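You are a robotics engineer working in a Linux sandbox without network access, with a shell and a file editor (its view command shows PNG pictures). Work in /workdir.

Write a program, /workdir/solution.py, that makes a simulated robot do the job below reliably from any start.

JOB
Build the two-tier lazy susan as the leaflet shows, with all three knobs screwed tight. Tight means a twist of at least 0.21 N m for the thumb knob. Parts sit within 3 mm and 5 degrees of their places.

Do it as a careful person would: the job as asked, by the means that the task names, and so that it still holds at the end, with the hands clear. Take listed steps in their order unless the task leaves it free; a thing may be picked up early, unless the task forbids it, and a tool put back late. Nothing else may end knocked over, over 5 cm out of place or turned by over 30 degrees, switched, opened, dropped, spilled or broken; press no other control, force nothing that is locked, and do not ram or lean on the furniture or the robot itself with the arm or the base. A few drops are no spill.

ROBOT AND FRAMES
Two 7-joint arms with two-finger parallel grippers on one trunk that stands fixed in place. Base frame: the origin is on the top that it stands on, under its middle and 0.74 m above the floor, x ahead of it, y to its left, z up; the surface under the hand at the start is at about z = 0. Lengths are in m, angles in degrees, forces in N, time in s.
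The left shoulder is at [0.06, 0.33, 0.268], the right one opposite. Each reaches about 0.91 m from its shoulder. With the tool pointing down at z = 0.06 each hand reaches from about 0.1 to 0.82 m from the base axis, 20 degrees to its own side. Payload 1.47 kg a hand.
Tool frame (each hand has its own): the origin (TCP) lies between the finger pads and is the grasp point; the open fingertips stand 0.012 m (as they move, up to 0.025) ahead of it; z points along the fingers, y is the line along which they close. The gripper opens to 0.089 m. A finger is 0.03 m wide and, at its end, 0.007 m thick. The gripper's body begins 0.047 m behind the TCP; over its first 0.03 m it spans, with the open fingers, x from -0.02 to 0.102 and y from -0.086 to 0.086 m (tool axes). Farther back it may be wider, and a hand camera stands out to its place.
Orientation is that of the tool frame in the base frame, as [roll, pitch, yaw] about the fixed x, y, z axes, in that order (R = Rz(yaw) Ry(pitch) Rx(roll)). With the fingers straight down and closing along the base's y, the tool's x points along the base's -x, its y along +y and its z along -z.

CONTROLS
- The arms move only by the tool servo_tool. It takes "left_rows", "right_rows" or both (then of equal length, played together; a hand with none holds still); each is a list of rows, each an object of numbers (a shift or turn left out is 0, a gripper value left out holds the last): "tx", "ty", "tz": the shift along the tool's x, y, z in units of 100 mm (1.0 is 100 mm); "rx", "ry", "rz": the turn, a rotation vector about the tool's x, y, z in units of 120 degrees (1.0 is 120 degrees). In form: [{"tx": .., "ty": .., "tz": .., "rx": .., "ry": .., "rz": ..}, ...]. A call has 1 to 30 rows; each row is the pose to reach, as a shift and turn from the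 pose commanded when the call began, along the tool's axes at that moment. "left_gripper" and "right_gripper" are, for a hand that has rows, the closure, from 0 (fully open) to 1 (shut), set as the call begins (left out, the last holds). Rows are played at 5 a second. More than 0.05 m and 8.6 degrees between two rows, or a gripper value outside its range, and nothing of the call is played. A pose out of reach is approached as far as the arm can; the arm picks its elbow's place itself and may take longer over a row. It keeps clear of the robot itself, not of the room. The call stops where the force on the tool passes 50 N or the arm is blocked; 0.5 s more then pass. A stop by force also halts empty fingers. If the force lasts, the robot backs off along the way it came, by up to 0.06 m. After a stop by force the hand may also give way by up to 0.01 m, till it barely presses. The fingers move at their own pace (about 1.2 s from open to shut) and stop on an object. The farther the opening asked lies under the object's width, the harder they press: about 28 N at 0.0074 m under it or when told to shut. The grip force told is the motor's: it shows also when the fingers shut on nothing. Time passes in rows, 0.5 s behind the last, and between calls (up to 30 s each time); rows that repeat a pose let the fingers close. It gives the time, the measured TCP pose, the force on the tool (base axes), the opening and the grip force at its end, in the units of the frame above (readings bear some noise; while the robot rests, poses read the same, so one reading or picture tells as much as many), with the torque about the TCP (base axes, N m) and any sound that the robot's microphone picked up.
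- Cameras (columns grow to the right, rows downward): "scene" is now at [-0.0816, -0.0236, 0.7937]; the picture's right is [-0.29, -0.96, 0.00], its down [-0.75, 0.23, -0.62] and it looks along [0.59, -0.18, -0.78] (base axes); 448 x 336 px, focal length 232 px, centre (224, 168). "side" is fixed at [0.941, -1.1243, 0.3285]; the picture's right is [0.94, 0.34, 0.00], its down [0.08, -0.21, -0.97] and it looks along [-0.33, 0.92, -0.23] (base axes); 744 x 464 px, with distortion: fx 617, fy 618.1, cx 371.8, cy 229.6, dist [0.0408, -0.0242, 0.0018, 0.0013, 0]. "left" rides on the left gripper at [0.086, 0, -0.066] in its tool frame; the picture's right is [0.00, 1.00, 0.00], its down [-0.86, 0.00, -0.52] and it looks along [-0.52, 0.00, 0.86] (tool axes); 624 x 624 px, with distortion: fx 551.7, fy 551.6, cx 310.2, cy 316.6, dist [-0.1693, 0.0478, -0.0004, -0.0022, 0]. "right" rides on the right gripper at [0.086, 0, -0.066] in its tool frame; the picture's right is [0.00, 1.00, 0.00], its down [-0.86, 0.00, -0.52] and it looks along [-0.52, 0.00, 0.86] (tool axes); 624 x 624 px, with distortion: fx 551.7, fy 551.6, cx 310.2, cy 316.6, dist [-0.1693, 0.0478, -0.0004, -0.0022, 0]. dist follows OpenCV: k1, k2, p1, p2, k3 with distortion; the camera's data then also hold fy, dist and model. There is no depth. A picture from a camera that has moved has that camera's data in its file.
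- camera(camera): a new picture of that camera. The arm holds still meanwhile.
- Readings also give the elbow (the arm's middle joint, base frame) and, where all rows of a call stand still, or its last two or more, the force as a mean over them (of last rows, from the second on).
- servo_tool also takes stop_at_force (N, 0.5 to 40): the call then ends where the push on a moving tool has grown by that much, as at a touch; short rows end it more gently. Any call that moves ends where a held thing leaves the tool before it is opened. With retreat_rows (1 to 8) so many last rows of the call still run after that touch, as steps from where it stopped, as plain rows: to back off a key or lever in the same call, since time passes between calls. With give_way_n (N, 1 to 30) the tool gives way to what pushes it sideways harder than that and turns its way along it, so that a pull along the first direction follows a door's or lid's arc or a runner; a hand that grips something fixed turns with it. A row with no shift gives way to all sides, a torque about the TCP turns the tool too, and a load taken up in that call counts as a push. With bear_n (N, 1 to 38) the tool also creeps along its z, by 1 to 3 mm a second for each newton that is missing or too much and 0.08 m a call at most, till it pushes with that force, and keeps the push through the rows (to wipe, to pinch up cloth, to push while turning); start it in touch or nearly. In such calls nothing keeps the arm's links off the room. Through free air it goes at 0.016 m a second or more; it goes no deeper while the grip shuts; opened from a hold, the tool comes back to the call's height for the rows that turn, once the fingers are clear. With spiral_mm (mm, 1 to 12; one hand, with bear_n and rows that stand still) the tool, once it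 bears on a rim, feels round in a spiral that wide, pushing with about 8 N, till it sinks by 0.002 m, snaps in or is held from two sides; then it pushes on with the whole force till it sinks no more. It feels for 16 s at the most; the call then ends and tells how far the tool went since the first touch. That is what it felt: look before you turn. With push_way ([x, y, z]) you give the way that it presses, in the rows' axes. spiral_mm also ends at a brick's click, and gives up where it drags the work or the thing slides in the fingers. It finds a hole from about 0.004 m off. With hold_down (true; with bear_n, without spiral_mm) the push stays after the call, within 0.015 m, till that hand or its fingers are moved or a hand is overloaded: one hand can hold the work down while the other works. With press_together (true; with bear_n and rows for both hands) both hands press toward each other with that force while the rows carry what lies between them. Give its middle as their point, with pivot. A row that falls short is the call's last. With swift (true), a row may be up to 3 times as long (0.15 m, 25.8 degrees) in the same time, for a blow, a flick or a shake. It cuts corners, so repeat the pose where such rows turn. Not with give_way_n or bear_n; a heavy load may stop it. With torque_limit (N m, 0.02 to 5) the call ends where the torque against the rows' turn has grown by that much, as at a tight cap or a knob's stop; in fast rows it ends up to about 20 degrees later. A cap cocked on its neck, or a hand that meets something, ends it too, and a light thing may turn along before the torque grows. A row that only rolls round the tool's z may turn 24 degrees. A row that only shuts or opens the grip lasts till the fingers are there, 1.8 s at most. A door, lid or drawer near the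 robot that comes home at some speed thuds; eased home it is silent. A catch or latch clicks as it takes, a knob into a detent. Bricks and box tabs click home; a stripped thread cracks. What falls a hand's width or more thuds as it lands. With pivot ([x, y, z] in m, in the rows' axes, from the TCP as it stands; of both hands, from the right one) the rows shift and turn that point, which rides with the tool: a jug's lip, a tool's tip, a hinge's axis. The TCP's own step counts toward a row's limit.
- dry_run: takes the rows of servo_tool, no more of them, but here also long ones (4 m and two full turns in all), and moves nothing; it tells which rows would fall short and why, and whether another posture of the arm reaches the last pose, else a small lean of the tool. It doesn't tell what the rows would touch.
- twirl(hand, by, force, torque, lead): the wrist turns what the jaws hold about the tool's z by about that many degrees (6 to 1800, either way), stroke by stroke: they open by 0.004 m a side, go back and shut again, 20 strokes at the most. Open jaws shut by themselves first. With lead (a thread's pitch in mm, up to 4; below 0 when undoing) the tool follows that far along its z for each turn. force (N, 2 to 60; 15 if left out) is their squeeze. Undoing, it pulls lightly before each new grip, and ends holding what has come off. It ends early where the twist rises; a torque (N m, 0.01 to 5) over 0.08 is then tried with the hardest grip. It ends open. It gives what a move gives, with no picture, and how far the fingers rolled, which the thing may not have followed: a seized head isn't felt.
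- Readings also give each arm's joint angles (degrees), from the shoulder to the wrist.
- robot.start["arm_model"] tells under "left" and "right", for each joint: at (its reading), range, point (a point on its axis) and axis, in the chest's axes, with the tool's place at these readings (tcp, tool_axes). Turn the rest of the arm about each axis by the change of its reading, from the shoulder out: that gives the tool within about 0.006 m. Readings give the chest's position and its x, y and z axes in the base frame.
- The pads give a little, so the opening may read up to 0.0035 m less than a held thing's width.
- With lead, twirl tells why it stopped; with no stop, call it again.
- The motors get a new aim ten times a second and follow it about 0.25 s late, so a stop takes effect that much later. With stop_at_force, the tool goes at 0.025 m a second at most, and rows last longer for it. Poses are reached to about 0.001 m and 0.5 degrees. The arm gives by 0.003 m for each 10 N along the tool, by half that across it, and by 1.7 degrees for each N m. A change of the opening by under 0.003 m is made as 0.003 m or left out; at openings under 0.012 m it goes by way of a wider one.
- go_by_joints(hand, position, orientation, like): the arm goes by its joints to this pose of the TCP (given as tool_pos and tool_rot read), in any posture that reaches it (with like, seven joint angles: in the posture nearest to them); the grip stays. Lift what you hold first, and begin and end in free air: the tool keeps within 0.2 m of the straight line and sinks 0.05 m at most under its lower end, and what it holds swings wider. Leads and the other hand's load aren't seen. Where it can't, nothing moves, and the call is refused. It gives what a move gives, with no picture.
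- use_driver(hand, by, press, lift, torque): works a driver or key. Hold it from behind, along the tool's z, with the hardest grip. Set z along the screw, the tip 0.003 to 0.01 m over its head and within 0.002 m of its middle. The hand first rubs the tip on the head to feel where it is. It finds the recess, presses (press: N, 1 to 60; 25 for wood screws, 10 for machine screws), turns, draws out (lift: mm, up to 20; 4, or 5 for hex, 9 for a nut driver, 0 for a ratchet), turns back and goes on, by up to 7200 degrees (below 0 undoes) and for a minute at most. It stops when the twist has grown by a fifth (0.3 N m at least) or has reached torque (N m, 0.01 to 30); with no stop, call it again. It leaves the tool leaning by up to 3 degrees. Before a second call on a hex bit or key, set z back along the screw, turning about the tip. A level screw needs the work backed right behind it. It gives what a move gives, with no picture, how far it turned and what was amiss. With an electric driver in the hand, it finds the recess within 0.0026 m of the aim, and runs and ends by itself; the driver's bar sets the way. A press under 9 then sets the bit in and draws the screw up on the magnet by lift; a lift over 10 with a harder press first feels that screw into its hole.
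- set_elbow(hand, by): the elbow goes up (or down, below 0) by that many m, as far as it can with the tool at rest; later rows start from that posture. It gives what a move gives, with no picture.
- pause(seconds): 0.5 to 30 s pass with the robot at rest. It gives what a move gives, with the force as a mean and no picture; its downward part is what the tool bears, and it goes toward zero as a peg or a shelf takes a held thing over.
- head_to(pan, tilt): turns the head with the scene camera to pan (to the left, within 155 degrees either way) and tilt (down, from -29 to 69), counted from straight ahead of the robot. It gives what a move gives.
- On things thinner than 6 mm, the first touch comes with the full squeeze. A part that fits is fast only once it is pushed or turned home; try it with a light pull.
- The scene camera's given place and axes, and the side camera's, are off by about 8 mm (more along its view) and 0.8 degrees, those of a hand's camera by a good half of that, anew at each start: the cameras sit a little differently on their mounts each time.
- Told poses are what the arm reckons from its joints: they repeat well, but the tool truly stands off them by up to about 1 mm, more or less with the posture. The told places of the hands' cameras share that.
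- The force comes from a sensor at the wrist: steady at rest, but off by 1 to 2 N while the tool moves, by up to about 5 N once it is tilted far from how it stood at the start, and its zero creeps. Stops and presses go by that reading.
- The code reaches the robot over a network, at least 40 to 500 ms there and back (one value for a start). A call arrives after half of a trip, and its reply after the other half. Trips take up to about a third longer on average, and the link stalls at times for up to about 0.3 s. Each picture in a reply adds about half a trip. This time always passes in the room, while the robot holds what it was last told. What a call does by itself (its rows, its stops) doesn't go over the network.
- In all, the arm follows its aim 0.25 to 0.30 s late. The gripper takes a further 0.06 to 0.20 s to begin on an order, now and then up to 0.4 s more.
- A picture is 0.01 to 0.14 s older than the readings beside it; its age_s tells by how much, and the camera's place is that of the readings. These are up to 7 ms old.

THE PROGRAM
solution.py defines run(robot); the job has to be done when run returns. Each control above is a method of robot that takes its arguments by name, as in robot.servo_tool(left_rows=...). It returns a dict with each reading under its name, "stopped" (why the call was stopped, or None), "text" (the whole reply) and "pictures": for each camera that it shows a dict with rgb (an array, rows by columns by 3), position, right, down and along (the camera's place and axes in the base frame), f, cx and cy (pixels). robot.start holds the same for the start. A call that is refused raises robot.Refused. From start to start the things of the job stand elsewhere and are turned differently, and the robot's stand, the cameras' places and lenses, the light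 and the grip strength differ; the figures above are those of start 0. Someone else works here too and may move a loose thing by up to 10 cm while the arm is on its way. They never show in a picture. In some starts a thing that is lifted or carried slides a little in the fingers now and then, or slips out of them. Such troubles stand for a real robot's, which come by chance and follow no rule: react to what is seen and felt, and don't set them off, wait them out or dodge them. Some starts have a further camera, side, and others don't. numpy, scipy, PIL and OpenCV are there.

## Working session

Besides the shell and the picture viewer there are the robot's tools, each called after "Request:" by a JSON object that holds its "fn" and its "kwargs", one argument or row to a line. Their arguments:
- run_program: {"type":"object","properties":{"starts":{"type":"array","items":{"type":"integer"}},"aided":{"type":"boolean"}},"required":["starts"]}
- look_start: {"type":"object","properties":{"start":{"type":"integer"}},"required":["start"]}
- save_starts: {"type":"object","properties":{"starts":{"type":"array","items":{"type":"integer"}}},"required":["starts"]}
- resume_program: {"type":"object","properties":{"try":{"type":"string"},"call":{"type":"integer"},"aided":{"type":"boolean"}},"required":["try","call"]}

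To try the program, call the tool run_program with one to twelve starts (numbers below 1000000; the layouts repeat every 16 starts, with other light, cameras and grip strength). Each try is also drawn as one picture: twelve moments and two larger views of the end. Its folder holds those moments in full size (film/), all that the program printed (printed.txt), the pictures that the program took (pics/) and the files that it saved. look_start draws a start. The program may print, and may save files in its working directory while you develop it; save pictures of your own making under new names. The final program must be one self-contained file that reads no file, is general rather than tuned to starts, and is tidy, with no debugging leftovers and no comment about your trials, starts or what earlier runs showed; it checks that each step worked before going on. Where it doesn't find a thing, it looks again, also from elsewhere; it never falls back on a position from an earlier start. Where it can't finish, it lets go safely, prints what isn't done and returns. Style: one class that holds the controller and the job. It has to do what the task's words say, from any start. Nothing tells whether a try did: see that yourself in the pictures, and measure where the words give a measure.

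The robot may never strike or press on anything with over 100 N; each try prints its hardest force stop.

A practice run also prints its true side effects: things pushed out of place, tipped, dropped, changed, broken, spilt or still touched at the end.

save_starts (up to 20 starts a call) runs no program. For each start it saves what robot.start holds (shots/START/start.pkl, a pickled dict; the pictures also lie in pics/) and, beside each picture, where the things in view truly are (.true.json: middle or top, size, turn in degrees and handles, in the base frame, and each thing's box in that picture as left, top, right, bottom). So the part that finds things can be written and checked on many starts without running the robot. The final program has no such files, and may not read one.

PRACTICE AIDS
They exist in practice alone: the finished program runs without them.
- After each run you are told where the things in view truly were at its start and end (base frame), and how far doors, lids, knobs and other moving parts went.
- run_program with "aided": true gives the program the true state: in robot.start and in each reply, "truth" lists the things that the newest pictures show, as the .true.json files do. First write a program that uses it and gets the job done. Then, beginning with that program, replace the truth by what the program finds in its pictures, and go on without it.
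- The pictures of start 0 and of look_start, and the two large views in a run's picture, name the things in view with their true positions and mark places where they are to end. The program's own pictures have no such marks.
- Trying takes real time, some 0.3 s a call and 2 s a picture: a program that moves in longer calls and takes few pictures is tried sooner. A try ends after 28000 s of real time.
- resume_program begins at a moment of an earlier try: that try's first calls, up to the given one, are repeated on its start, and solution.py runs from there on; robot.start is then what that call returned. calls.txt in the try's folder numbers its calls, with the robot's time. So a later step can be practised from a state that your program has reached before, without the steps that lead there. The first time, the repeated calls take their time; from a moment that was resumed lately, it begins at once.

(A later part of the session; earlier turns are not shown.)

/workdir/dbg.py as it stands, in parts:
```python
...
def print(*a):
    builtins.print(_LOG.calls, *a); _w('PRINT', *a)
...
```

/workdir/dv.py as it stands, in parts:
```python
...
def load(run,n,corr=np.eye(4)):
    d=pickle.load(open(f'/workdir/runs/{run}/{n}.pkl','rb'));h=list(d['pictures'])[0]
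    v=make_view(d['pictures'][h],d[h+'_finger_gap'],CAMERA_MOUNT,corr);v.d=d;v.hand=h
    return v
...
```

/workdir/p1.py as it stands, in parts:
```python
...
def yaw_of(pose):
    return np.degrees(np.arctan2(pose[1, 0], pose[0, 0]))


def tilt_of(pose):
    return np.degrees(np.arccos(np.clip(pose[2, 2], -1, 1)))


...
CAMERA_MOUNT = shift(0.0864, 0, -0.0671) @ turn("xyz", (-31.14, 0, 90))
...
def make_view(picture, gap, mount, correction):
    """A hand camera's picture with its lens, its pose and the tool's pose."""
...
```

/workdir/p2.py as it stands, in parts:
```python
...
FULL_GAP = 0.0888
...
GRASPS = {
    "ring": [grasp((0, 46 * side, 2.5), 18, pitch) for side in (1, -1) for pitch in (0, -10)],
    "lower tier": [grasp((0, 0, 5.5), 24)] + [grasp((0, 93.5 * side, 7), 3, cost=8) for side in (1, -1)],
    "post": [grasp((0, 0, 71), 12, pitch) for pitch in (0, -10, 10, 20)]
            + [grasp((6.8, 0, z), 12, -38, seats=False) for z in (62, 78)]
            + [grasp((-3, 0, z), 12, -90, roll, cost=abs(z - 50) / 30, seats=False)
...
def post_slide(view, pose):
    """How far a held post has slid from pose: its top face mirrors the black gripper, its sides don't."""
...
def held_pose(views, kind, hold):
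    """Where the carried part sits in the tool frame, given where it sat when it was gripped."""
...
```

Request:
{"fn": "run_program", "kwargs": {
  "starts": [124,125,126,127,128,129,130,131,132,133,134,135]
}}

```text
start 124: the program ran to its end; ended at 1119 s after 498 calls; force stops 0; side effects: none; picture: runs/031_start124/film.png
truly, at the start (base frame, m): lazy susan base middle [0.469, 0.034, 0.021], turned 105.0 degrees; ball ring middle [0.606, 0.219, 0.014], turned 78.0 degrees; lower tier middle [0.437, -0.306, 0.021], turned -175.0 degrees; square post middle [0.589, -0.145, 0.066], turned 87.0 degrees; square post middle [0.591, -0.21, 0.066], turned 87.0 degrees; square post middle [0.588, -0.275, 0.066], turned 87.0 degrees; upper tier middle [0.418, 0.403, 0.017], turned -88.0 degrees; thumb knob middle [0.59, 0.345, 0.024], turned -90.0 degrees; thumb knob middle [0.559, 0.411, 0.024], turned -126.0 degrees; thumb knob middle [0.418, 0.176, 0.024], turned 125.0 degrees; lower tier board middle [0.479, -0.25, 0.011], turned 87.0 degrees; upper tier board middle [0.475, 0.31, 0.005], turned 90.0 degrees; lazy susan leaflet middle [0.188, 0.046, 0.133], turned 97.0 degrees
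truly, at the end (base frame, m): lazy susan base middle [0.469, 0.034, 0.021], turned 105.0 degrees; ball ring middle [0.469, 0.033, 0.017], turned 63.0 degrees; lower tier middle [0.469, 0.034, 0.034], turned -121.0 degrees; square post middle [0.519, -0.083, 0.012], turned 168.0 degrees; square post middle [0.525, 0.0, 0.083], turned 150.0 degrees; square post middle [0.411, 0.002, 0.083], turned 119.0 degrees; upper tier middle [0.418, 0.403, 0.017], turned -88.0 degrees; thumb knob middle [0.59, 0.345, 0.024], turned -90.0 degrees; thumb knob middle [0.559, 0.411, 0.024], turned -126.0 degrees; thumb knob middle [0.418, 0.176, 0.024], turned 125.0 degrees; upper tier board middle [0.475, 0.31, 0.005], turned 90.0 degrees; lower tier board middle [0.479, -0.25, 0.011], turned 87.0 degrees; small yellow t-shirt middle [0.252, 0.611, 0.032], its own corners (two of the hem, then the upper outer ends) [[0.331, 0.615, 0.001], [0.259, 0.607, 0.001], [0.203, 0.709, 0.001], [0.307, 0.534, 0.001]], the middle of its top edge [0.168, 0.634, 0.005], 21% lying open
Setback: a post has left its place
Setback: the post isn't where it was
Setback: the post isn't where it was
Setback: a move was cut short: stopped in row 23 (right hand): the held thing left the tool; the commanded pose is now the measured one
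Setback: the fingers didn't close on the post
Setback: no loose post was seen
Setback: no loose post was seen
Setback: no loose post was seen
Not done: fit each post; fit each upper tier; fit each knob; tighten knob 1; tighten knob 2; tighten knob 3; check the knobs

start 125: the program ran to its end; ended at 1484 s after 628 calls; force stops 0; side effects: none; picture: runs/031_start125/film.png
truly, at the start (base frame, m): lazy susan base middle [0.493, -0.019, 0.021], turned -60.0 degrees; ball ring middle [0.61, 0.175, 0.014], turned 90.0 degrees; lower tier middle [0.419, -0.388, 0.021], turned -62.0 degrees; square post middle [0.63, -0.21, 0.066], turned 90.0 degrees; square post middle [0.635, -0.275, 0.066], turned 90.0 degrees; square post middle [0.635, -0.34, 0.066], turned 90.0 degrees; upper tier middle [0.482, 0.303, 0.017], turned 55.0 degrees; thumb knob middle [0.662, 0.292, 0.024], turned -128.0 degrees; thumb knob middle [0.717, 0.391, 0.015], turned -167.0 degrees; thumb knob middle [0.495, 0.148, 0.024], turned -90.0 degrees; lower tier board middle [0.525, -0.32, 0.011], turned 90.0 degrees; lazy susan leaflet middle [0.223, -0.002, 0.133], turned 87.0 degrees; upper tier board middle [0.525, 0.26, 0.005], turned 90.0 degrees
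truly, at the end (base frame, m): lazy susan base middle [0.493, -0.019, 0.021], turned -60.0 degrees; ball ring middle [0.493, -0.019, 0.017], turned 60.0 degrees; lower tier middle [0.493, -0.019, 0.034], turned -46.0 degrees; square post middle [0.429, 0.0, 0.083], turned 161.0 degrees; square post middle [0.509, -0.083, 0.083], turned 101.0 degrees; square post middle [0.54, 0.027, 0.083], turned 132.0 degrees; upper tier middle [0.493, -0.019, 0.134], turned 74.0 degrees; thumb knob middle [0.509, -0.083, 0.145], turned 167.0 degrees; thumb knob middle [0.541, 0.027, 0.145], turned 46.0 degrees; thumb knob middle [0.43, 0.0, 0.145], turned 158.0 degrees; lower tier board middle [0.525, -0.32, 0.011], turned 90.0 degrees; small yellow t-shirt middle [0.302, 0.561, 0.032], its own corners (two of the hem, then the upper outer ends) [[0.381, 0.565, 0.001], [0.309, 0.557, 0.001], [0.253, 0.659, 0.001], [0.357, 0.484, 0.001]], the middle of its top edge [0.218, 0.584, 0.005], 21% lying open; upper tier board middle [0.525, 0.26, 0.005], turned 90.0 degrees
Setback: the knob isn't where it was
The lazy susan is built.

start 126: the program ran to its end; ended at 1118 s after 555 calls; force stops 0; side effects: none; picture: runs/031_start126/film.png
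truly, at the start (base frame, m): lazy susan base middle [0.547, -0.056, 0.021], turned -97.0 degrees; ball ring middle [0.66, 0.175, 0.014], turned 90.0 degrees; lower tier middle [0.518, -0.391, 0.021], turned -138.0 degrees; square post middle [0.68, -0.21, 0.066], turned 90.0 degrees; square post middle [0.685, -0.275, 0.066], turned 90.0 degrees; square post middle [0.685, -0.34, 0.066], turned 90.0 degrees; upper tier middle [0.532, 0.303, 0.017], turned 55.0 degrees; thumb knob middle [0.69, 0.295, 0.024], turned -90.0 degrees; thumb knob middle [0.717, 0.358, 0.024], turned -169.0 degrees; thumb knob middle [0.545, 0.148, 0.024], turned -90.0 degrees; upper tier board middle [0.575, 0.26, 0.005], turned 90.0 degrees; lazy susan leaflet middle [0.261, -0.065, 0.133], turned 91.0 degrees; lower tier board middle [0.575, -0.32, 0.011], turned 90.0 degrees; small yellow t-shirt middle [0.352, 0.561, 0.032], its own corners (two of the hem, then the upper outer ends) [[0.431, 0.565, 0.001], [0.359, 0.557, 0.001], [0.303, 0.659, 0.001], [0.407, 0.484, 0.001]], the middle of its top edge [0.268, 0.584, 0.005], 21% lying open
truly, at the end (base frame, m): lazy susan base middle [0.547, -0.056, 0.021], turned -97.0 degrees; ball ring middle [0.548, -0.056, 0.017], turned 60.0 degrees; lower tier middle [0.547, -0.057, 0.034], turned -70.0 degrees; square post middle [0.537, -0.122, 0.083], turned 79.0 degrees; square post middle [0.609, -0.034, 0.083], turned 108.0 degrees; square post middle [0.496, -0.014, 0.084], turned 138.0 degrees; upper tier middle [0.547, -0.058, 0.134], turned 50.0 degrees; thumb knob middle [0.609, -0.034, 0.145], turned -136.0 degrees; thumb knob middle [0.537, -0.123, 0.145], turned 138.0 degrees; thumb knob middle [0.497, -0.015, 0.146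], turned -136.0 degrees; small yellow t-shirt middle [0.352, 0.561, 0.032], its own corners (two of the hem, then the upper outer ends) [[0.431, 0.565, 0.001], [0.359, 0.557, 0.001], [0.303, 0.659, 0.001], [0.407, 0.484, 0.001]], the middle of its top edge [0.268, 0.584, 0.005], 21% lying open; lower tier board middle [0.575, -0.32, 0.011], turned 90.0 degrees; upper tier board middle [0.575, 0.26, 0.005], turned 90.0 degrees
The lazy susan is built.

start 127: the program ran to its end; ended at 1215 s after 577 calls; force stops 0; side effects: none; picture: runs/031_start127/film.png
truly, at the start (base frame, m): lazy susan base middle [0.557, -0.03, 0.021], turned -56.0 degrees; ball ring middle [0.61, 0.175, 0.014], turned 90.0 degrees; lower tier middle [0.479, -0.388, 0.021], turned 26.0 degrees; square post middle [0.642, -0.214, 0.066], turned 90.0 degrees; square post middle [0.647, -0.279, 0.066], turned 90.0 degrees; square post middle [0.647, -0.344, 0.066], turned 90.0 degrees; upper tier middle [0.482, 0.303, 0.017], turned 55.0 degrees; thumb knob middle [0.64, 0.295, 0.024], turned -90.0 degrees; thumb knob middle [0.648, 0.377, 0.024], turned -163.0 degrees; thumb knob middle [0.473, 0.124, 0.024], turned 34.0 degrees; upper tier board middle [0.525, 0.26, 0.005], turned 90.0 degrees; lazy susan leaflet middle [0.202, -0.038, 0.133], turned 90.0 degrees
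truly, at the end (base frame, m): lazy susan base middle [0.557, -0.03, 0.021], turned -56.0 degrees; ball ring middle [0.557, -0.03, 0.017], turned 60.0 degrees; lower tier middle [0.556, -0.031, 0.034], turned 104.0 degrees; square post middle [0.575, 0.033, 0.084], turned 161.0 degrees; square post middle [0.602, -0.079, 0.083], turned 131.0 degrees; square post middle [0.492, -0.047, 0.083], turned 102.0 degrees; upper tier middle [0.556, -0.031, 0.134], turned 104.0 degrees; thumb knob middle [0.575, 0.032, 0.146], turned -141.0 degrees; thumb knob middle [0.492, -0.047, 0.145], turned 134.0 degrees; thumb knob middle [0.602, -0.079, 0.145], turned -79.0 degrees; lower tier board middle [0.537, -0.324, 0.011], turned 90.0 degrees; small yellow t-shirt middle [0.302, 0.561, 0.032], its own corners (two of the hem, then the upper outer ends) [[0.381, 0.565, 0.001], [0.309, 0.557, 0.001], [0.253, 0.659, 0.001], [0.357, 0.484, 0.001]], the middle of its top edge [0.218, 0.584, 0.005], 21% lying open; upper tier board middle [0.525, 0.26, 0.005], turned 90.0 degrees
The lazy susan is built.

start 128: the program ran to its end; ended at 1300 s after 567 calls; force stops 0; side effects: none; picture: runs/031_start128/film.png
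truly, at the start (base frame, m): lazy susan base middle [0.538, -0.164, 0.021], turned 109.0 degrees; ball ring middle [0.66, 0.025, 0.014], turned 90.0 degrees; lower tier middle [0.464, -0.532, 0.021], turned -66.0 degrees; square post middle [0.683, -0.347, 0.066], turned 91.0 degrees; square post middle [0.688, -0.412, 0.066], turned 91.0 degrees; square post middle [0.689, -0.477, 0.066], turned 91.0 degrees; upper tier middle [0.484, 0.203, 0.017], turned -91.0 degrees; thumb knob middle [0.66, 0.177, 0.024], turned 6.0 degrees; thumb knob middle [0.717, 0.217, 0.024], turned -18.0 degrees; thumb knob middle [0.488, 0.007, 0.024], turned 93.0 degrees; upper tier board middle [0.575, 0.11, 0.005], turned 90.0 degrees; lazy susan leaflet middle [0.256, -0.152, 0.133], turned 83.0 degrees; small yellow t-shirt middle [0.352, 0.411, 0.032], its own corners (two of the hem, then the upper outer ends) [[0.431, 0.415, 0.001], [0.359, 0.407, 0.001], [0.303, 0.509, 0.001], [0.407, 0.334, 0.001]], the middle of its top edge [0.268, 0.434, 0.005], 21% lying open
truly, at the end (base frame, m): lazy susan base middle [0.538, -0.164, 0.021], turned 109.0 degrees; ball ring middle [0.537, -0.165, 0.017], turned 59.0 degrees; lower tier middle [0.538, -0.164, 0.034], turned -56.0 degrees; square post middle [0.543, -0.23, 0.083], turned 92.0 degrees; square post middle [0.593, -0.127, 0.083], turned 122.0 degrees; square post middle [0.479, -0.136, 0.083], turned 62.0 degrees; upper tier middle [0.538, -0.165, 0.134], turned -176.0 degrees; thumb knob middle [0.479, -0.136, 0.145], turned -53.0 degrees; thumb knob middle [0.593, -0.127, 0.145], turned -76.0 degrees; thumb knob middle [0.544, -0.231, 0.145], turned -23.0 degrees; lower tier board middle [0.579, -0.458, 0.011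], turned 91.0 degrees; small yellow t-shirt middle [0.352, 0.411, 0.032], its own corners (two of the hem, then the upper outer ends) [[0.431, 0.415, 0.001], [0.359, 0.407, 0.001], [0.303, 0.509, 0.001], [0.407, 0.334, 0.001]], the middle of its top edge [0.268, 0.434, 0.005], 21% lying open
The lazy susan is built.

start 129: the program ran to its end; ended at 1161 s after 540 calls; force stops 0; side effects: none; picture: runs/031_start129/film.png
truly, at the start (base frame, m): lazy susan base middle [0.521, 0.246, 0.021], turned -25.0 degrees; ball ring middle [0.66, 0.425, 0.014], turned 90.0 degrees; lower tier middle [0.546, 0.012, 0.021], turned 169.0 degrees; square post middle [0.677, 0.031, 0.066], turned 89.0 degrees; square post middle [0.681, -0.034, 0.066], turned 89.0 degrees; square post middle [0.68, -0.099, 0.066], turned 89.0 degrees; upper tier middle [0.473, 0.552, 0.017], turned -91.0 degrees; thumb knob middle [0.703, 0.527, 0.024], turned -18.0 degrees; thumb knob middle [0.612, 0.65, 0.024], turned -14.0 degrees; thumb knob middle [0.689, 0.328, 0.015], turned -23.0 degrees; upper tier board middle [0.575, 0.51, 0.005], turned 90.0 degrees; lazy susan leaflet middle [0.264, 0.109, 0.133], turned 100.0 degrees; lower tier board middle [0.571, -0.078, 0.011], turned 89.0 degrees; small yellow t-shirt middle [0.352, 0.811, 0.032], its own corners (two of the hem, then the upper outer ends) [[0.431, 0.815, 0.001], [0.359, 0.807, 0.001], [0.303, 0.909, 0.001], [0.407, 0.734, 0.001]], the middle of its top edge [0.268, 0.834, 0.005], 21% lying open
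truly, at the end (base frame, m): lazy susan base middle [0.521, 0.246, 0.021], turned -25.0 degrees; ball ring middle [0.521, 0.246, 0.017], turned 75.0 degrees; lower tier middle [0.521, 0.246, 0.034], turned -148.0 degrees; square post middle [0.455, 0.243, 0.083], turned 89.0 degrees; square post middle [0.553, 0.304, 0.083], turned 59.0 degrees; square post middle [0.556, 0.19, 0.083], turned 119.0 degrees; upper tier middle [0.521, 0.244, 0.134], turned -149.0 degrees; thumb knob middle [0.553, 0.304, 0.145], turned -130.0 degrees; thumb knob middle [0.455, 0.243, 0.145], turned -56.0 degrees; thumb knob middle [0.556, 0.189, 0.145], turned -57.0 degrees; upper tier board middle [0.575, 0.51, 0.005], turned 90.0 degrees
The lazy susan is built.

start 130: the program ran to its end; ended at 1270 s after 549 calls; force stops 0; side effects: none; picture: runs/031_start130/film.png
truly, at the start (base frame, m): lazy susan base middle [0.53, -0.067, 0.021], turned -8.0 degrees; ball ring middle [0.67, 0.141, 0.014], turned 96.0 degrees; lower tier middle [0.547, -0.409, 0.021], turned 175.0 degrees; square post middle [0.715, -0.236, 0.066], turned 89.0 degrees; square post middle [0.719, -0.301, 0.066], turned 89.0 degrees; square post middle [0.717, -0.366, 0.066], turned 89.0 degrees; upper tier middle [0.529, 0.255, 0.017], turned 61.0 degrees; thumb knob middle [0.687, 0.263, 0.024], turned -84.0 degrees; thumb knob middle [0.694, 0.361, 0.024], turned 12.0 degrees; thumb knob middle [0.558, 0.077, 0.024], turned 164.0 degrees; lower tier board middle [0.607, -0.344, 0.011], turned 89.0 degrees; upper tier board middle [0.577, 0.217, 0.005], turned 96.0 degrees; lazy susan leaflet middle [0.29, -0.193, 0.133], turned 82.0 degrees
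truly, at the end (base frame, m): lazy susan base middle [0.53, -0.067, 0.021], turned -8.0 degrees; ball ring middle [0.53, -0.068, 0.017], turned 81.0 degrees; lower tier middle [0.53, -0.067, 0.034], turned -151.0 degrees; square post middle [0.464, -0.066, 0.083], turned 87.0 degrees; square post middle [0.562, -0.124, 0.083], turned 117.0 degrees; square post middle [0.563, -0.01, 0.084], turned 147.0 degrees; upper tier middle [0.528, -0.068, 0.134], turned 89.0 degrees; thumb knob middle [0.563, -0.01, 0.146], turned -135.0 degrees; thumb knob middle [0.464, -0.067, 0.145], turned -55.0 degrees; thumb knob middle [0.561, -0.124, 0.145], turned 113.0 degrees; small yellow t-shirt middle [0.352, 0.511, 0.032], its own corners (two of the hem, then the upper outer ends) [[0.431, 0.515, 0.001], [0.359, 0.507, 0.001], [0.303, 0.609, 0.001], [0.407, 0.434, 0.001]], the middle of its top edge [0.268, 0.534, 0.005], 21% lying open; lower tier board middle [0.607, -0.344, 0.011], turned 89.0 degrees; upper tier board middle [0.577, 0.217, 0.005], turned 96.0 degrees
The lazy susan is built.

start 131: the program ran to its end; ended at 1319 s after 554 calls; force stops 0; side effects: none; picture: runs/031_start131/film.png
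truly, at the start (base frame, m): lazy susan base middle [0.478, -0.058, 0.021], turned -89.0 degrees; ball ring middle [0.61, 0.175, 0.014], turned 90.0 degrees; lower tier middle [0.502, -0.387, 0.021], turned 156.0 degrees; square post middle [0.664, -0.216, 0.066], turned 86.0 degrees; square post middle [0.664, -0.281, 0.066], turned 86.0 degrees; square post middle [0.66, -0.346, 0.066], turned 86.0 degrees; upper tier middle [0.482, 0.303, 0.017], turned 55.0 degrees; thumb knob middle [0.64, 0.295, 0.024], turned -90.0 degrees; thumb knob middle [0.662, 0.393, 0.024], turned 149.0 degrees; thumb knob middle [0.627, 0.01, 0.015], turned 112.0 degrees; lazy susan leaflet middle [0.22, -0.074, 0.133], turned 93.0 degrees; upper tier board middle [0.525, 0.26, 0.005], turned 90.0 degrees; lower tier board middle [0.551, -0.319, 0.011], turned 86.0 degrees
truly, at the end (base frame, m): lazy susan base middle [0.478, -0.058, 0.021], turned -89.0 degrees; ball ring middle [0.479, -0.058, 0.017], turned 45.0 degrees; lower tier middle [0.478, -0.058, 0.034], turned 163.0 degrees; square post middle [0.459, -0.122, 0.083], turned 71.0 degrees; square post middle [0.543, -0.043, 0.083], turned 101.0 degrees; square post middle [0.433, -0.01, 0.083], turned 131.0 degrees; upper tier middle [0.479, -0.058, 0.134], turned 44.0 degrees; thumb knob middle [0.433, -0.01, 0.145], turned -155.0 degrees; thumb knob middle [0.459, -0.122, 0.145], turned 87.0 degrees; thumb knob middle [0.543, -0.043, 0.145], turned -28.0 degrees; lower tier board middle [0.551, -0.319, 0.011], turned 86.0 degrees; small yellow t-shirt middle [0.302, 0.561, 0.032], its own corners (two of the hem, then the upper outer ends) [[0.381, 0.565, 0.001], [0.309, 0.557, 0.001], [0.253, 0.659, 0.001],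 [0.357, 0.484, 0.001]], the middle of its top edge [0.218, 0.584, 0.005], 21% lying open; upper tier board middle [0.525, 0.26, 0.005], turned 90.0 degrees
The lazy susan is built.

start 132: the program ran to its end; ended at 1174 s after 572 calls; force stops 0; side effects: none; picture: runs/031_start132/film.png
truly, at the start (base frame, m): lazy susan base middle [0.552, -0.053, 0.021], turned -68.0 degrees; ball ring middle [0.624, 0.19, 0.014], turned 94.0 degrees; lower tier middle [0.517, -0.391, 0.021], turned -169.0 degrees; square post middle [0.624, -0.22, 0.066], turned 97.0 degrees; square post middle [0.636, -0.284, 0.066], turned 97.0 degrees; square post middle [0.643, -0.349, 0.066], turned 97.0 degrees; upper tier middle [0.487, 0.309, 0.017], turned 59.0 degrees; thumb knob middle [0.645, 0.312, 0.024], turned -86.0 degrees; thumb knob middle [0.636, 0.376, 0.024], turned -86.0 degrees; thumb knob middle [0.621, 0.083, 0.015], turned 171.0 degrees; upper tier board middle [0.533, 0.269, 0.005], turned 94.0 degrees; lazy susan leaflet middle [0.225, -0.054, 0.133], turned 94.0 degrees
truly, at the end (base frame, m): lazy susan base middle [0.552, -0.053, 0.021], turned -68.0 degrees; ball ring middle [0.551, -0.054, 0.017], turned 63.0 degrees; lower tier middle [0.552, -0.053, 0.034], turned -149.0 degrees; square post middle [0.586, -0.11, 0.083], turned 119.0 degrees; square post middle [0.584, 0.005, 0.083], turned 148.0 degrees; square post middle [0.486, -0.054, 0.083], turned 88.0 degrees; upper tier middle [0.551, -0.053, 0.134], turned 91.0 degrees; thumb knob middle [0.486, -0.054, 0.145], turned -152.0 degrees; thumb knob middle [0.584, 0.005, 0.145], turned -136.0 degrees; thumb knob middle [0.586, -0.11, 0.145], turned -43.0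 degrees; lower tier board middle [0.532, -0.341, 0.011], turned 97.0 degrees; small yellow t-shirt middle [0.302, 0.561, 0.032], its own corners (two of the hem, then the upper outer ends) [[0.381, 0.565, 0.001], [0.309, 0.557, 0.001], [0.253, 0.659, 0.001], [0.357, 0.484, 0.001]], the middle of its top edge [0.218, 0.584, 0.005], 21% lying open; upper tier board middle [0.533, 0.269, 0.005], turned 94.0 degrees
Setback: the knob isn't where it was
The lazy susan is built.

start 133: the program ran to its end; ended at 1420 s after 618 calls; force stops 0; side effects: none; picture: runs/031_start133/film.png
truly, at the start (base frame, m): lazy susan base middle [0.624, -0.041, 0.021], turned -81.0 degrees; ball ring middle [0.647, 0.14, 0.014], turned 93.0 degrees; lower tier middle [0.545, -0.404, 0.021], turned -157.0 degrees; square post middle [0.694, -0.216, 0.066], turned 92.0 degrees; square post middle [0.701, -0.28, 0.066], turned 92.0 degrees; square post middle [0.703, -0.345, 0.066], turned 92.0 degrees; upper tier middle [0.512, 0.26, 0.017], turned 58.0 degrees; thumb knob middle [0.689, 0.275, 0.024], turned 166.0 degrees; thumb knob middle [0.689, 0.335, 0.024], turned 120.0 degrees; thumb knob middle [0.477, 0.096, 0.024], turned -92.0 degrees; lazy susan leaflet middle [0.258, -0.118, 0.133], turned 90.0 degrees; upper tier board middle [0.557, 0.22, 0.005], turned 93.0 degrees; small yellow t-shirt middle [0.352, 0.511, 0.032], its own corners (two of the hem, then the upper outer ends) [[0.431, 0.515, 0.001], [0.359, 0.507, 0.001], [0.303, 0.609, 0.001], [0.407, 0.434, 0.001]], the middle of its top edge [0.268, 0.534, 0.005], 21% lying open; lower tier board middle [0.593, -0.329, 0.011], turned 92.0 degrees
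truly, at the end (base frame, m): lazy susan base middle [0.624, -0.041, 0.021], turned -81.0 degrees; ball ring middle [0.625, -0.042, 0.017], turned 79.0 degrees; lower tier middle [0.624, -0.042, 0.034], turned -117.0 degrees; square post middle [0.683, -0.072, 0.083], turned 151.0 degrees; square post middle [0.621, 0.024, 0.083], turned 90.0 degrees; square post middle [0.569, -0.078, 0.083], turned 120.0 degrees; upper tier middle [0.624, -0.043, 0.134], turned 2.0 degrees; thumb knob middle [0.569, -0.078, 0.145], turned 105.0 degrees; thumb knob middle [0.621, 0.024, 0.145], turned 69.0 degrees; thumb knob middle [0.683, -0.072, 0.145], turned -125.0 degrees; small yellow t-shirt middle [0.352, 0.511, 0.032], its own corners (two of the hem, then the upper outer ends) [[0.431, 0.515, 0.001], [0.359, 0.507, 0.001], [0.303, 0.609, 0.001], [0.407, 0.434, 0.001]], the middle of its top edge [0.268, 0.534, 0.005], 21% lying open; lower tier board middle [0.592, -0.329, 0.011], turned 92.0 degrees; upper tier board middle [0.557, 0.22, 0.005], turned 93.0 degrees
Setback: a move was cut short: stopped in row 5 (right hand): the held thing left the tool; the commanded pose is now the measured one
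Setback: a move was cut short: stopped in row 9 (right hand): the held thing left the tool; the commanded pose is now the measured one
The lazy susan is built.

start 134: the program ran to its end; ended at 1166 s after 548 calls; force stops 0; side effects: none; picture: runs/031_start134/film.png
truly, at the start (base frame, m): lazy susan base middle [0.567, 0.082, 0.021], turned -76.0 degrees; ball ring middle [0.624, 0.285, 0.014], turned 90.0 degrees; lower tier middle [0.516, -0.234, 0.021], turned 109.0 degrees; square post middle [0.667, -0.108, 0.066], turned 89.0 degrees; square post middle [0.67, -0.173, 0.066], turned 89.0 degrees; square post middle [0.668, -0.238, 0.066], turned 89.0 degrees; upper tier middle [0.495, 0.412, 0.017], turned 55.0 degrees; thumb knob middle [0.653, 0.405, 0.024], turned -90.0 degrees; thumb knob middle [0.679, 0.47, 0.024], turned 1.0 degrees; thumb knob middle [0.424, 0.246, 0.024], turned -172.0 degrees; upper tier board middle [0.538, 0.37, 0.005], turned 90.0 degrees; lazy susan leaflet middle [0.216, -0.003, 0.133], turned 72.0 degrees; lower tier board middle [0.559, -0.215, 0.011], turned 89.0 degrees; small yellow t-shirt middle [0.302, 0.661, 0.032], its own corners (two of the hem, then the upper outer ends) [[0.381, 0.665, 0.001], [0.309, 0.657, 0.001], [0.253, 0.759, 0.001], [0.357, 0.584, 0.001]], the middle of its top edge [0.218, 0.684, 0.005], 21% lying open
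truly, at the end (base frame, m): lazy susan base middle [0.567, 0.082, 0.021], turned -76.0 degrees; ball ring middle [0.567, 0.082, 0.017], turned 75.0 degrees; lower tier middle [0.567, 0.082, 0.034], turned 91.0 degrees; square post middle [0.599, 0.14, 0.084], turned 148.0 degrees; square post middle [0.5, 0.081, 0.083], turned 88.0 degrees; square post middle [0.6, 0.025, 0.083], turned 118.0 degrees; upper tier middle [0.566, 0.081, 0.134], turned 90.0 degrees; thumb knob middle [0.5, 0.08, 0.145], turned -137.0 degrees; thumb knob middle [0.6, 0.025, 0.145], turned -59.0 degrees; thumb knob middle [0.599, 0.139, 0.145], turned 133.0 degrees; upper tier board middle [0.538, 0.37, 0.005], turned 90.0 degrees; small yellow t-shirt middle [0.302, 0.661, 0.032], its own corners (two of the hem, then the upper outer ends) [[0.381, 0.665, 0.001], [0.309, 0.657, 0.001], [0.253, 0.759, 0.001], [0.357, 0.584, 0.001]], the middle of its top edge [0.218, 0.684, 0.005], 21% lying open; lower tier board middle [0.559, -0.215, 0.011], turned 88.0 degrees
The lazy susan is built.

start 135: the program ran to its end; ended at 1461 s after 638 calls; force stops 0; side effects: none; picture: runs/031_start135/film.png
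truly, at the start (base frame, m): lazy susan base middle [0.415, -0.045, 0.021], turned 101.0 degrees; ball ring middle [0.566, 0.172, 0.014], turned 89.0 degrees; lower tier middle [0.382, -0.356, 0.021], turned -93.0 degrees; square post middle [0.584, -0.203, 0.066], turned 91.0 degrees; square post middle [0.59, -0.268, 0.066], turned 91.0 degrees; square post middle [0.591, -0.333, 0.066], turned 91.0 degrees; upper tier middle [0.441, 0.303, 0.017], turned 54.0 degrees; thumb knob middle [0.599, 0.292, 0.024], turned -91.0 degrees; thumb knob middle [0.667, 0.363, 0.015], turned -107.0 degrees; thumb knob middle [0.537, 0.071, 0.015], turned -145.0 degrees; upper tier board middle [0.483, 0.259, 0.005], turned 89.0 degrees; lower tier board middle [0.481, -0.315, 0.011], turned 91.0 degrees; lazy susan leaflet middle [0.182, -0.003, 0.133], turned 96.0 degrees
truly, at the end (base frame, m): lazy susan base middle [0.415, -0.045, 0.021], turned 101.0 degrees; ball ring middle [0.415, -0.045, 0.017], turned 44.0 degrees; lower tier middle [0.415, -0.045, 0.034], turned -34.0 degrees; square post middle [0.348, -0.041, 0.083], turned 84.0 degrees; square post middle [0.451, 0.01, 0.084], turned 144.0 degrees; square post middle [0.444, -0.104, 0.083], turned 114.0 degrees; upper tier middle [0.414, -0.046, 0.134], turned -34.0 degrees; thumb knob middle [0.444, -0.105, 0.145], turned -163.0 degrees; thumb knob middle [0.451, 0.009, 0.146], turned 116.0 degrees; thumb knob middle [0.348, -0.042, 0.145], turned 151.0 degrees; lower tier board middle [0.48, -0.315, 0.011], turned 91.0 degrees; upper tier board middle [0.483, 0.259, 0.005], turned 89.0 degrees; small yellow t-shirt middle [0.252, 0.561, 0.032], its own corners (two of the hem, then the upper outer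 ends) [[0.331, 0.565, 0.001], [0.259, 0.557, 0.001], [0.203, 0.659, 0.001], [0.307, 0.484, 0.001]], the middle of its top edge [0.168, 0.584, 0.005], 21% lying open
The lazy susan is built.
```

```bash
cd /workdir && cmp solution.py runs/031_start135/solution.py && cp solution.py solution_031.py && cp p1.py p1_031.py && cp p2.py p2_031.py; python - <<'E'
import json,glob,os
run='031_start124'
fs=sorted(f for f in glob.glob(f'runs/{run}/pics/*.json') if '000_' not in f and 'true' not in f)
cams=[l.split() for l in open(f'runs/{run}/calls.txt') if 'camera' in l]
print(' '.join('%s/%s%s%s'%(c[0],os.path.basename(f)[:3],os.path.basename(f)[4],'^' if json.load(open(f))['position'][2]>.42 else '') for f,c in list(zip(fs,cams))[40:]))
run='031_start133'
fs=sorted(f for f in glob.glob(f'runs/{run}/pics/*.json') if '000_' not in f and 'true' not in f)
prev=False
for i,f in enumerate(fs):
    high=json.load(open(f))['position'][2]>.42
    if high and not prev and i>30: print([os.path.basename(g)[:-5] for g in fs[i-1:i+3]])
    prev=high
E
```

```text
131/157r 133/159r 139/166r 142/169r 144/171r 152/180r 154/182r 157/186r 159/188r 165/194r 168/198r 170/200r 178/209r 180/211r 183/214r 185/216r 187/218r 193/225r 196/228r 198/230r 200/232r 209/242r 211/244r 216/249r^ 218/251r^ 220/254r^ 222/256r^ 224/258r^ 229/263l^ 231/265l^ 233/267l^ 235/269l^ 237/271l^ 240/275l 242/277l 249/284l 251/287l 256/292l^ 258/294l^ 260/296l^ 262/298l^ 264/300l^ 269/306r^ 271/308r^ 273/310r^ 275/312r^ 277/314r^ 282/320r 284/322r 287/325r 292/330r^ 294/332r^ 296/334r^ 298/337r^ 300/339r^ 305/344l^ 307/346l^ 309/348l^ 311/350l^ 313/352l^ 316/356l 318/358l 325/365l 327/367l 329/369l 335/376l 346/387r 348/390r 354/396r 361/403r^ 363/405r^ 365/407r^ 367/409r^ 369/411r^ 374/417l^ 376/419l^ 378/421l^ 380/423l^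 382/425l^ 385/429l 387/431l 392/436r 394/438r 404/449r^ 406/451r^ 408/453r^ 410/455r^ 412/457r^ 417/462l^ 419/464l^ 421/466l^ 423/468l^ 425/470l^ 428/474l 430/476l 437/483l^ 439/485l^ 441/487l^ 443/489l^ 445/491l^ 450/496r^ 452/498r^ 454/500r^ 456/502r^ 458/504r^ 461/508r 463/510r 468/515r^ 470/517r^ 472/519r^ 474/521r^ 476/523r^ 481/528l^ 483/530l^ 485/532l^ 487/534l^ 489/536l^ 492/540l 494/542l
['136_right', '144_right', '147_right', '149_right']
['314_right', '321_right', '323_right', '325_right']
```

```bash
cd /workdir && cat > sheet.py <<'E'
import sys,glob
from PIL import Image, ImageDraw
W=320; names=sys.argv[2:]; im=Image.new('RGB',(W*4,W*((len(names)+3)//4)))
for i,n in enumerate(names):
    run,n=n.split(':') if ':' in n else (sys.argv[1],n)
    f=glob.glob(f'/workdir/runs/{run}/pics/{n}_*.png')[0]
    p=Image.open(f).convert('RGB').resize((W,W)); ImageDraw.Draw(p).text((4,4),run[-3:]+' '+n,fill=(255,0,0)); im.paste(p,(W*(i%4),W*(i//4)))
im.save('/tmp/sheet.png')
E
python sheet.py 031_start124 228 232 242 251 284 320 325 367 376 387 396 405 436 438 451 496 031_start133:149 031_start133:325
```

```text
(no output)
```

View /tmp/sheet.png

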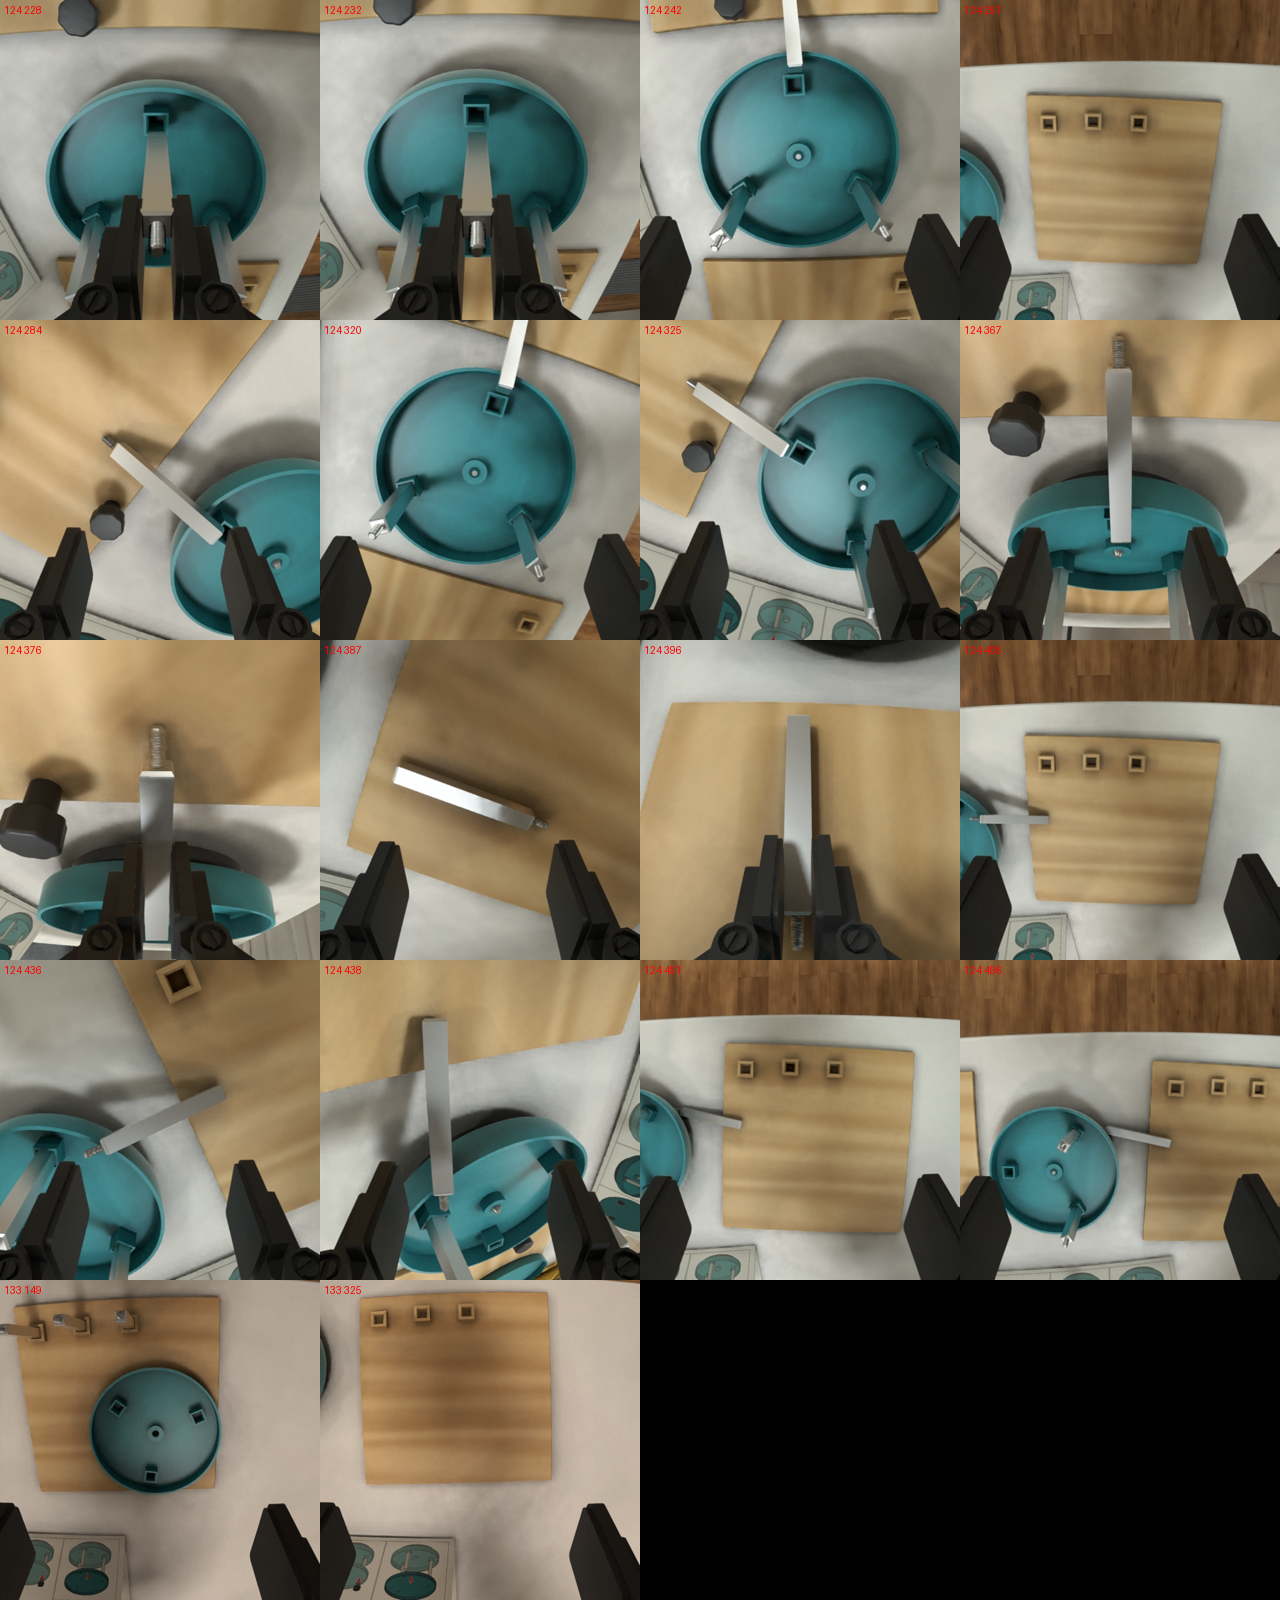

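```bash
cd /workdir; grep -n "def make_view" -A26 p1.py; grep -n "def told_mount" -A6 p1.py; sed -n 531,555p p1.py; grep -n "^POST_" p1.py; grep -n '"post":' p1.py | head -1; grep -ln post_slide t*; python - <<'E'
from PIL import Image
im=Image.new('RGB',(1200,700))
for i,n in enumerate((225,228,232)):
    im.paste(Image.open(f'runs/031_start124/pics/{n}_right.png').crop((210,200,410,550)).resize((400,700),Image.BICUBIC),(400*i,0))
im.save('/tmp/sheet.png')
E
```

```text
235:def make_view(picture, gap, mount, correction):
236-    """A hand camera's picture with its lens, its pose and the tool's pose."""
237-    told = told_pose(picture)
238-    rgb = np.ascontiguousarray(picture["rgb"], np.uint8)
239-    view = SimpleNamespace(
240-        rgb=rgb, tone=cv2.GaussianBlur(np.sqrt(rgb.astype(np.float32) + 8), (0, 0), 0.8),
241-        focal=np.array([picture["f"], picture.get("fy", picture["f"])]),
242-        centre=np.array([picture["cx"], picture["cy"]]),
243-        distortion=np.asarray(picture.get("dist", np.zeros(5)), float),
244-        told=told, tool=told @ inv(mount), gap=gap, edges=None, dark=None)
245-    correct_view(view, correction)
246-    return view
247-
248-
249-def correct_view(view, correction):
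250-    """Sets the camera's true pose and masks the fingers out."""
251-    view.pose = view.told @ correction
252-    view.hidden = np.ones(view.rgb.shape[:2], np.uint8)
253-    view.hidden[4:-4, 4:-4] = 0
254-    for low, high in finger_boxes(view.gap):
255-        paint(view.hidden, view, apply(view.tool, grid(*zip(low, high))), border=4)
256-
257-
258-def pixels(view, points):
259-    """Pixels of points given in the camera's own frame."""
260-    depth = np.maximum(points[..., 2], 0.01)
261-    x, y = points[..., 0] / depth, points[..., 1] / depth
229:def told_mount(picture, tool):
230-    """Where the robot takes a hand camera to sit on the tool; offsets within the readings' noise are ignored."""
231-    offset = (inv(tool @ CAMERA_MOUNT) @ told_pose(picture))[:3, 3]
232-    return CAMERA_MOUNT @ shift(*offset * (np.abs(offset) > 1.2 * MM))
233-
234-
235-def make_view(picture, gap, mount, correction):
def fallen_posts(views, region):
    """Yields poses of what may be posts that lie or lean; the other pictures tell each one's depth and slope."""
    model = MODELS["post"]
    steps = (span(2 * MM, MM), 0, np.r_[-66:70:3] * MM, 0, span(12 * DEG, 3 * DEG), 0)
    heads = [(rating, head, view) for view in views for rating, head in post_heads(view, region)]
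    for _, head, view in sorted(heads, key=lambda found: -found[0])[:24]:
        sight = (view.pose - head)[:3, 3]
        across = np.cross(sight, head[:3, 2])
        axes = np.c_[np.cross(across, sight), across, sight]
        about = frame(head[:3, 3], Rotation.from_matrix(axes / norm(axes, axis=0)))
        starts = [about @ turn("y", slope) @ inv(about) @ head @ turn("z", roll) @ inv(POST_HEAD)
                  for slope, roll in product(span(54, 27), (0, 30, 60))]
        yield max((search(views, model, start, steps, about) for start in starts),
                  key=lambda pose: edge_score(views, model, pose) + edge_score(views, POST_TOP, pose))


def post_evidence(views, pose):
    """How well the second-best picture bears out both a whole post and its upper end."""
    scores = [0, 0]
    for view in views:
        if not view.hidden[nearest(view, project(view, apply(pose, grid(0, 0, (0.03, 0.114)))))].any():
            scores.append(min(edge_score([view], model, pose) for model in (MODELS["post"], POST_TOP)))
    return sorted(scores)[-2]


107:POST_TOP = [solid(5.5, 98, 100, sides=4)._replace(footless=True), solid(2.8, 100, 113.3)]
108:POST_HEAD = shift(z=0.1)
109:POST_END = [solid(6, 85, 98, sides=4)._replace(footless=True), *POST_TOP]
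115:    "post": [solid(6, 0, 98, sides=4), *POST_TOP],
```

View /tmp/sheet.png

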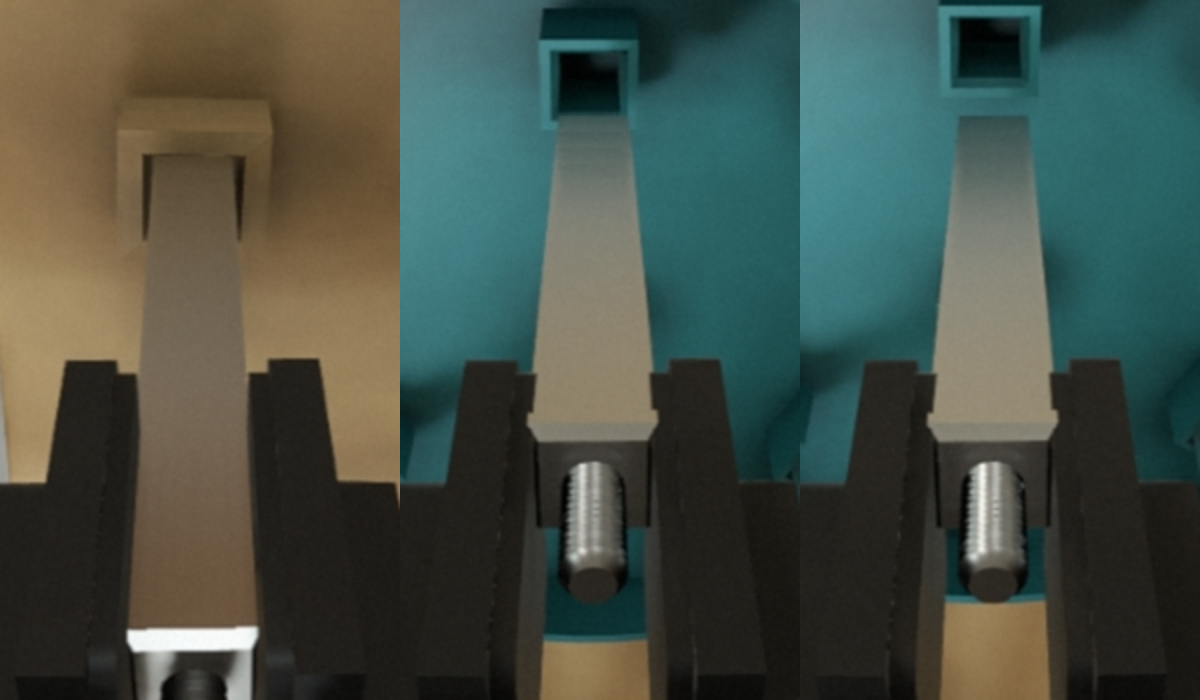

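```bash
cd /workdir && sed -n 193,209p runs/031_start124/calls.txt | awk '{printf "%s:%s:%s ", $1,$2,substr($4,1,3)}'; echo; cat > u1.py <<'E'
import json,glob
from PIL import Image
exec(open('/workdir/p1.py').read()+open('/workdir/p2.py').read())
def V(run,n,gap=FULL_GAP,corr=np.eye(4)):
    f=glob.glob(f'/workdir/runs/{run}/pics/{n:03d}_*.png')[0]
    p=json.load(open(f[:-4]+'.json')); p['rgb']=np.array(Image.open(f).convert('RGB'))
    v=make_view(p,gap,CAMERA_MOUNT,corr); v.n=n; return v
def S(x): return '(%.1f %.1f %.1f y%.1f t%.1f)' % (*(x[:3, 3] * 1e3), yaw_of(x), tilt_of(x))
E
python - <<'E'
exec(open('/workdir/u1.py').read())
vs=[V('031_start124',n,.0115) for n in (225,228,230,232)]
for v in vs: print(v.n,S(v.tool))
hold=inv(GRASPS['post'][0].tool)
print(hold.round(3))
for i in (1,2,3):
    print(post_slide(vs[i],hold), S(held_pose(vs[max(1,i-1):i+1],'post',hold)))
E
cat > solution.py <<'E'
def run(robot):
    s = robot.camera(camera="right")
    print(s["right_tool_pos"], s["right_tool_rot"], s["right_wrist_force"], s["right_finger_gap"], robot.start["stopped"])
    print([(t.get("centre", t.get("top")), t.get("foot_top_z"), t.get("yaw"), t.get("tilt")) for t in s["truth"] if t["name"] == "square post"])
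E
```

```text
193:408.6:cam 194:411.0:ser 195:416.4:ser 196:416.5:cam 197:418.0:ser 198:418.1:cam 199:419.6:ser 200:419.7:cam 201:421.3:ser 202:422.7:ser 203:424.2:pau 204:429.2:ser 205:430.4:ser 206:433.0:ser 207:434.8:ser 208:436.8:ser 209:436.9:cam 
225 (590.5 -144.0 106.3 y-0.7 t179.9)
228 (470.1 102.8 175.5 y90.1 t179.7)
230 (469.9 102.7 173.9 y90.1 t178.1)
232 (469.3 102.6 173.3 y90.1 t176.6)
[[ 1.     0.     0.     0.   ]
 [-0.    -1.     0.    -0.   ]
 [-0.    -0.    -1.     0.096]
 [ 0.     0.     0.     1.   ]]
0.0 (4.5 -2.3 123.0 y0.0 t177.2)
0.0 (7.7 -2.3 122.9 y0.0 t175.6)
0.0 (10.8 -2.2 122.6 y0.1 t173.9)
```

Request:
{"fn": "resume_program", "kwargs": {
  "try": "031_start124",
  "call": 204,
  "aided": true
}}

```text
start 124: the program crashed; ended at 429 s after 1 calls; force stops 0; side effects: lazy post1 is still touched; picture: runs/032_start124/film.png
truly, at the start (base frame, m): lazy susan base middle [0.469, 0.034, 0.021], turned 105.0 degrees; ball ring middle [0.606, 0.219, 0.014], turned 78.0 degrees; lower tier middle [0.437, -0.306, 0.021], turned -175.0 degrees; square post middle [0.589, -0.145, 0.066], turned 87.0 degrees; square post middle [0.591, -0.21, 0.066], turned 87.0 degrees; square post middle [0.588, -0.275, 0.066], turned 87.0 degrees; upper tier middle [0.418, 0.403, 0.017], turned -88.0 degrees; thumb knob middle [0.59, 0.345, 0.024], turned -90.0 degrees; thumb knob middle [0.559, 0.411, 0.024], turned -126.0 degrees; thumb knob middle [0.418, 0.176, 0.024], turned 125.0 degrees; lower tier board middle [0.479, -0.25, 0.011], turned 87.0 degrees; upper tier board middle [0.475, 0.31, 0.005], turned 90.0 degrees; lazy susan leaflet middle [0.188, 0.046, 0.133], turned 97.0 degrees
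truly, at the end (base frame, m): lazy susan base middle [0.469, 0.034, 0.021], turned 105.0 degrees; ball ring middle [0.469, 0.033, 0.017], turned 63.0 degrees; lower tier middle [0.469, 0.034, 0.034], turned -120.0 degrees; square post middle [0.469, 0.102, 0.1], turned -180.0 degrees; square post middle [0.526, 0.0, 0.083], turned 150.0 degrees; square post middle [0.411, 0.001, 0.083], turned 120.0 degrees; upper tier middle [0.418, 0.403, 0.017], turned -88.0 degrees; thumb knob middle [0.59, 0.345, 0.024], turned -90.0 degrees; thumb knob middle [0.559, 0.411, 0.024], turned -126.0 degrees; thumb knob middle [0.418, 0.176, 0.024], turned 125.0 degrees; upper tier board middle [0.475, 0.31, 0.005], turned 90.0 degrees; lazy susan leaflet middle [0.188, 0.046, 0.133], turned 97.0 degrees; lower tier board middle [0.479, -0.25, 0.011], turned 87.0 degrees; small yellow t-shirt middle [0.252, 0.611, 0.032], its own corners (two of the hem, then the upper outer ends) [[0.331, 0.615, 0.001], [0.259, 0.607, 0.001], [0.203, 0.709, 0.001], [0.307, 0.534, 0.001]], the middle of its top edge [0.168, 0.634, 0.005], 21% lying open
Traceback (most recent call last):
  File "solution.py", line 3, in run
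    print(s["right_tool_pos"], s["right_tool_rot"], s["right_wrist_force"], s["right_finger_gap"], robot.start["stopped"])
          ~^^^^^^^^^^^^^^^^^^
KeyError: 'right_tool_pos'
```

```bash
cd /workdir && cp solution_031.py solution.py && echo restored; ls runs | tail -1
```

```text
restored
032_start124
```

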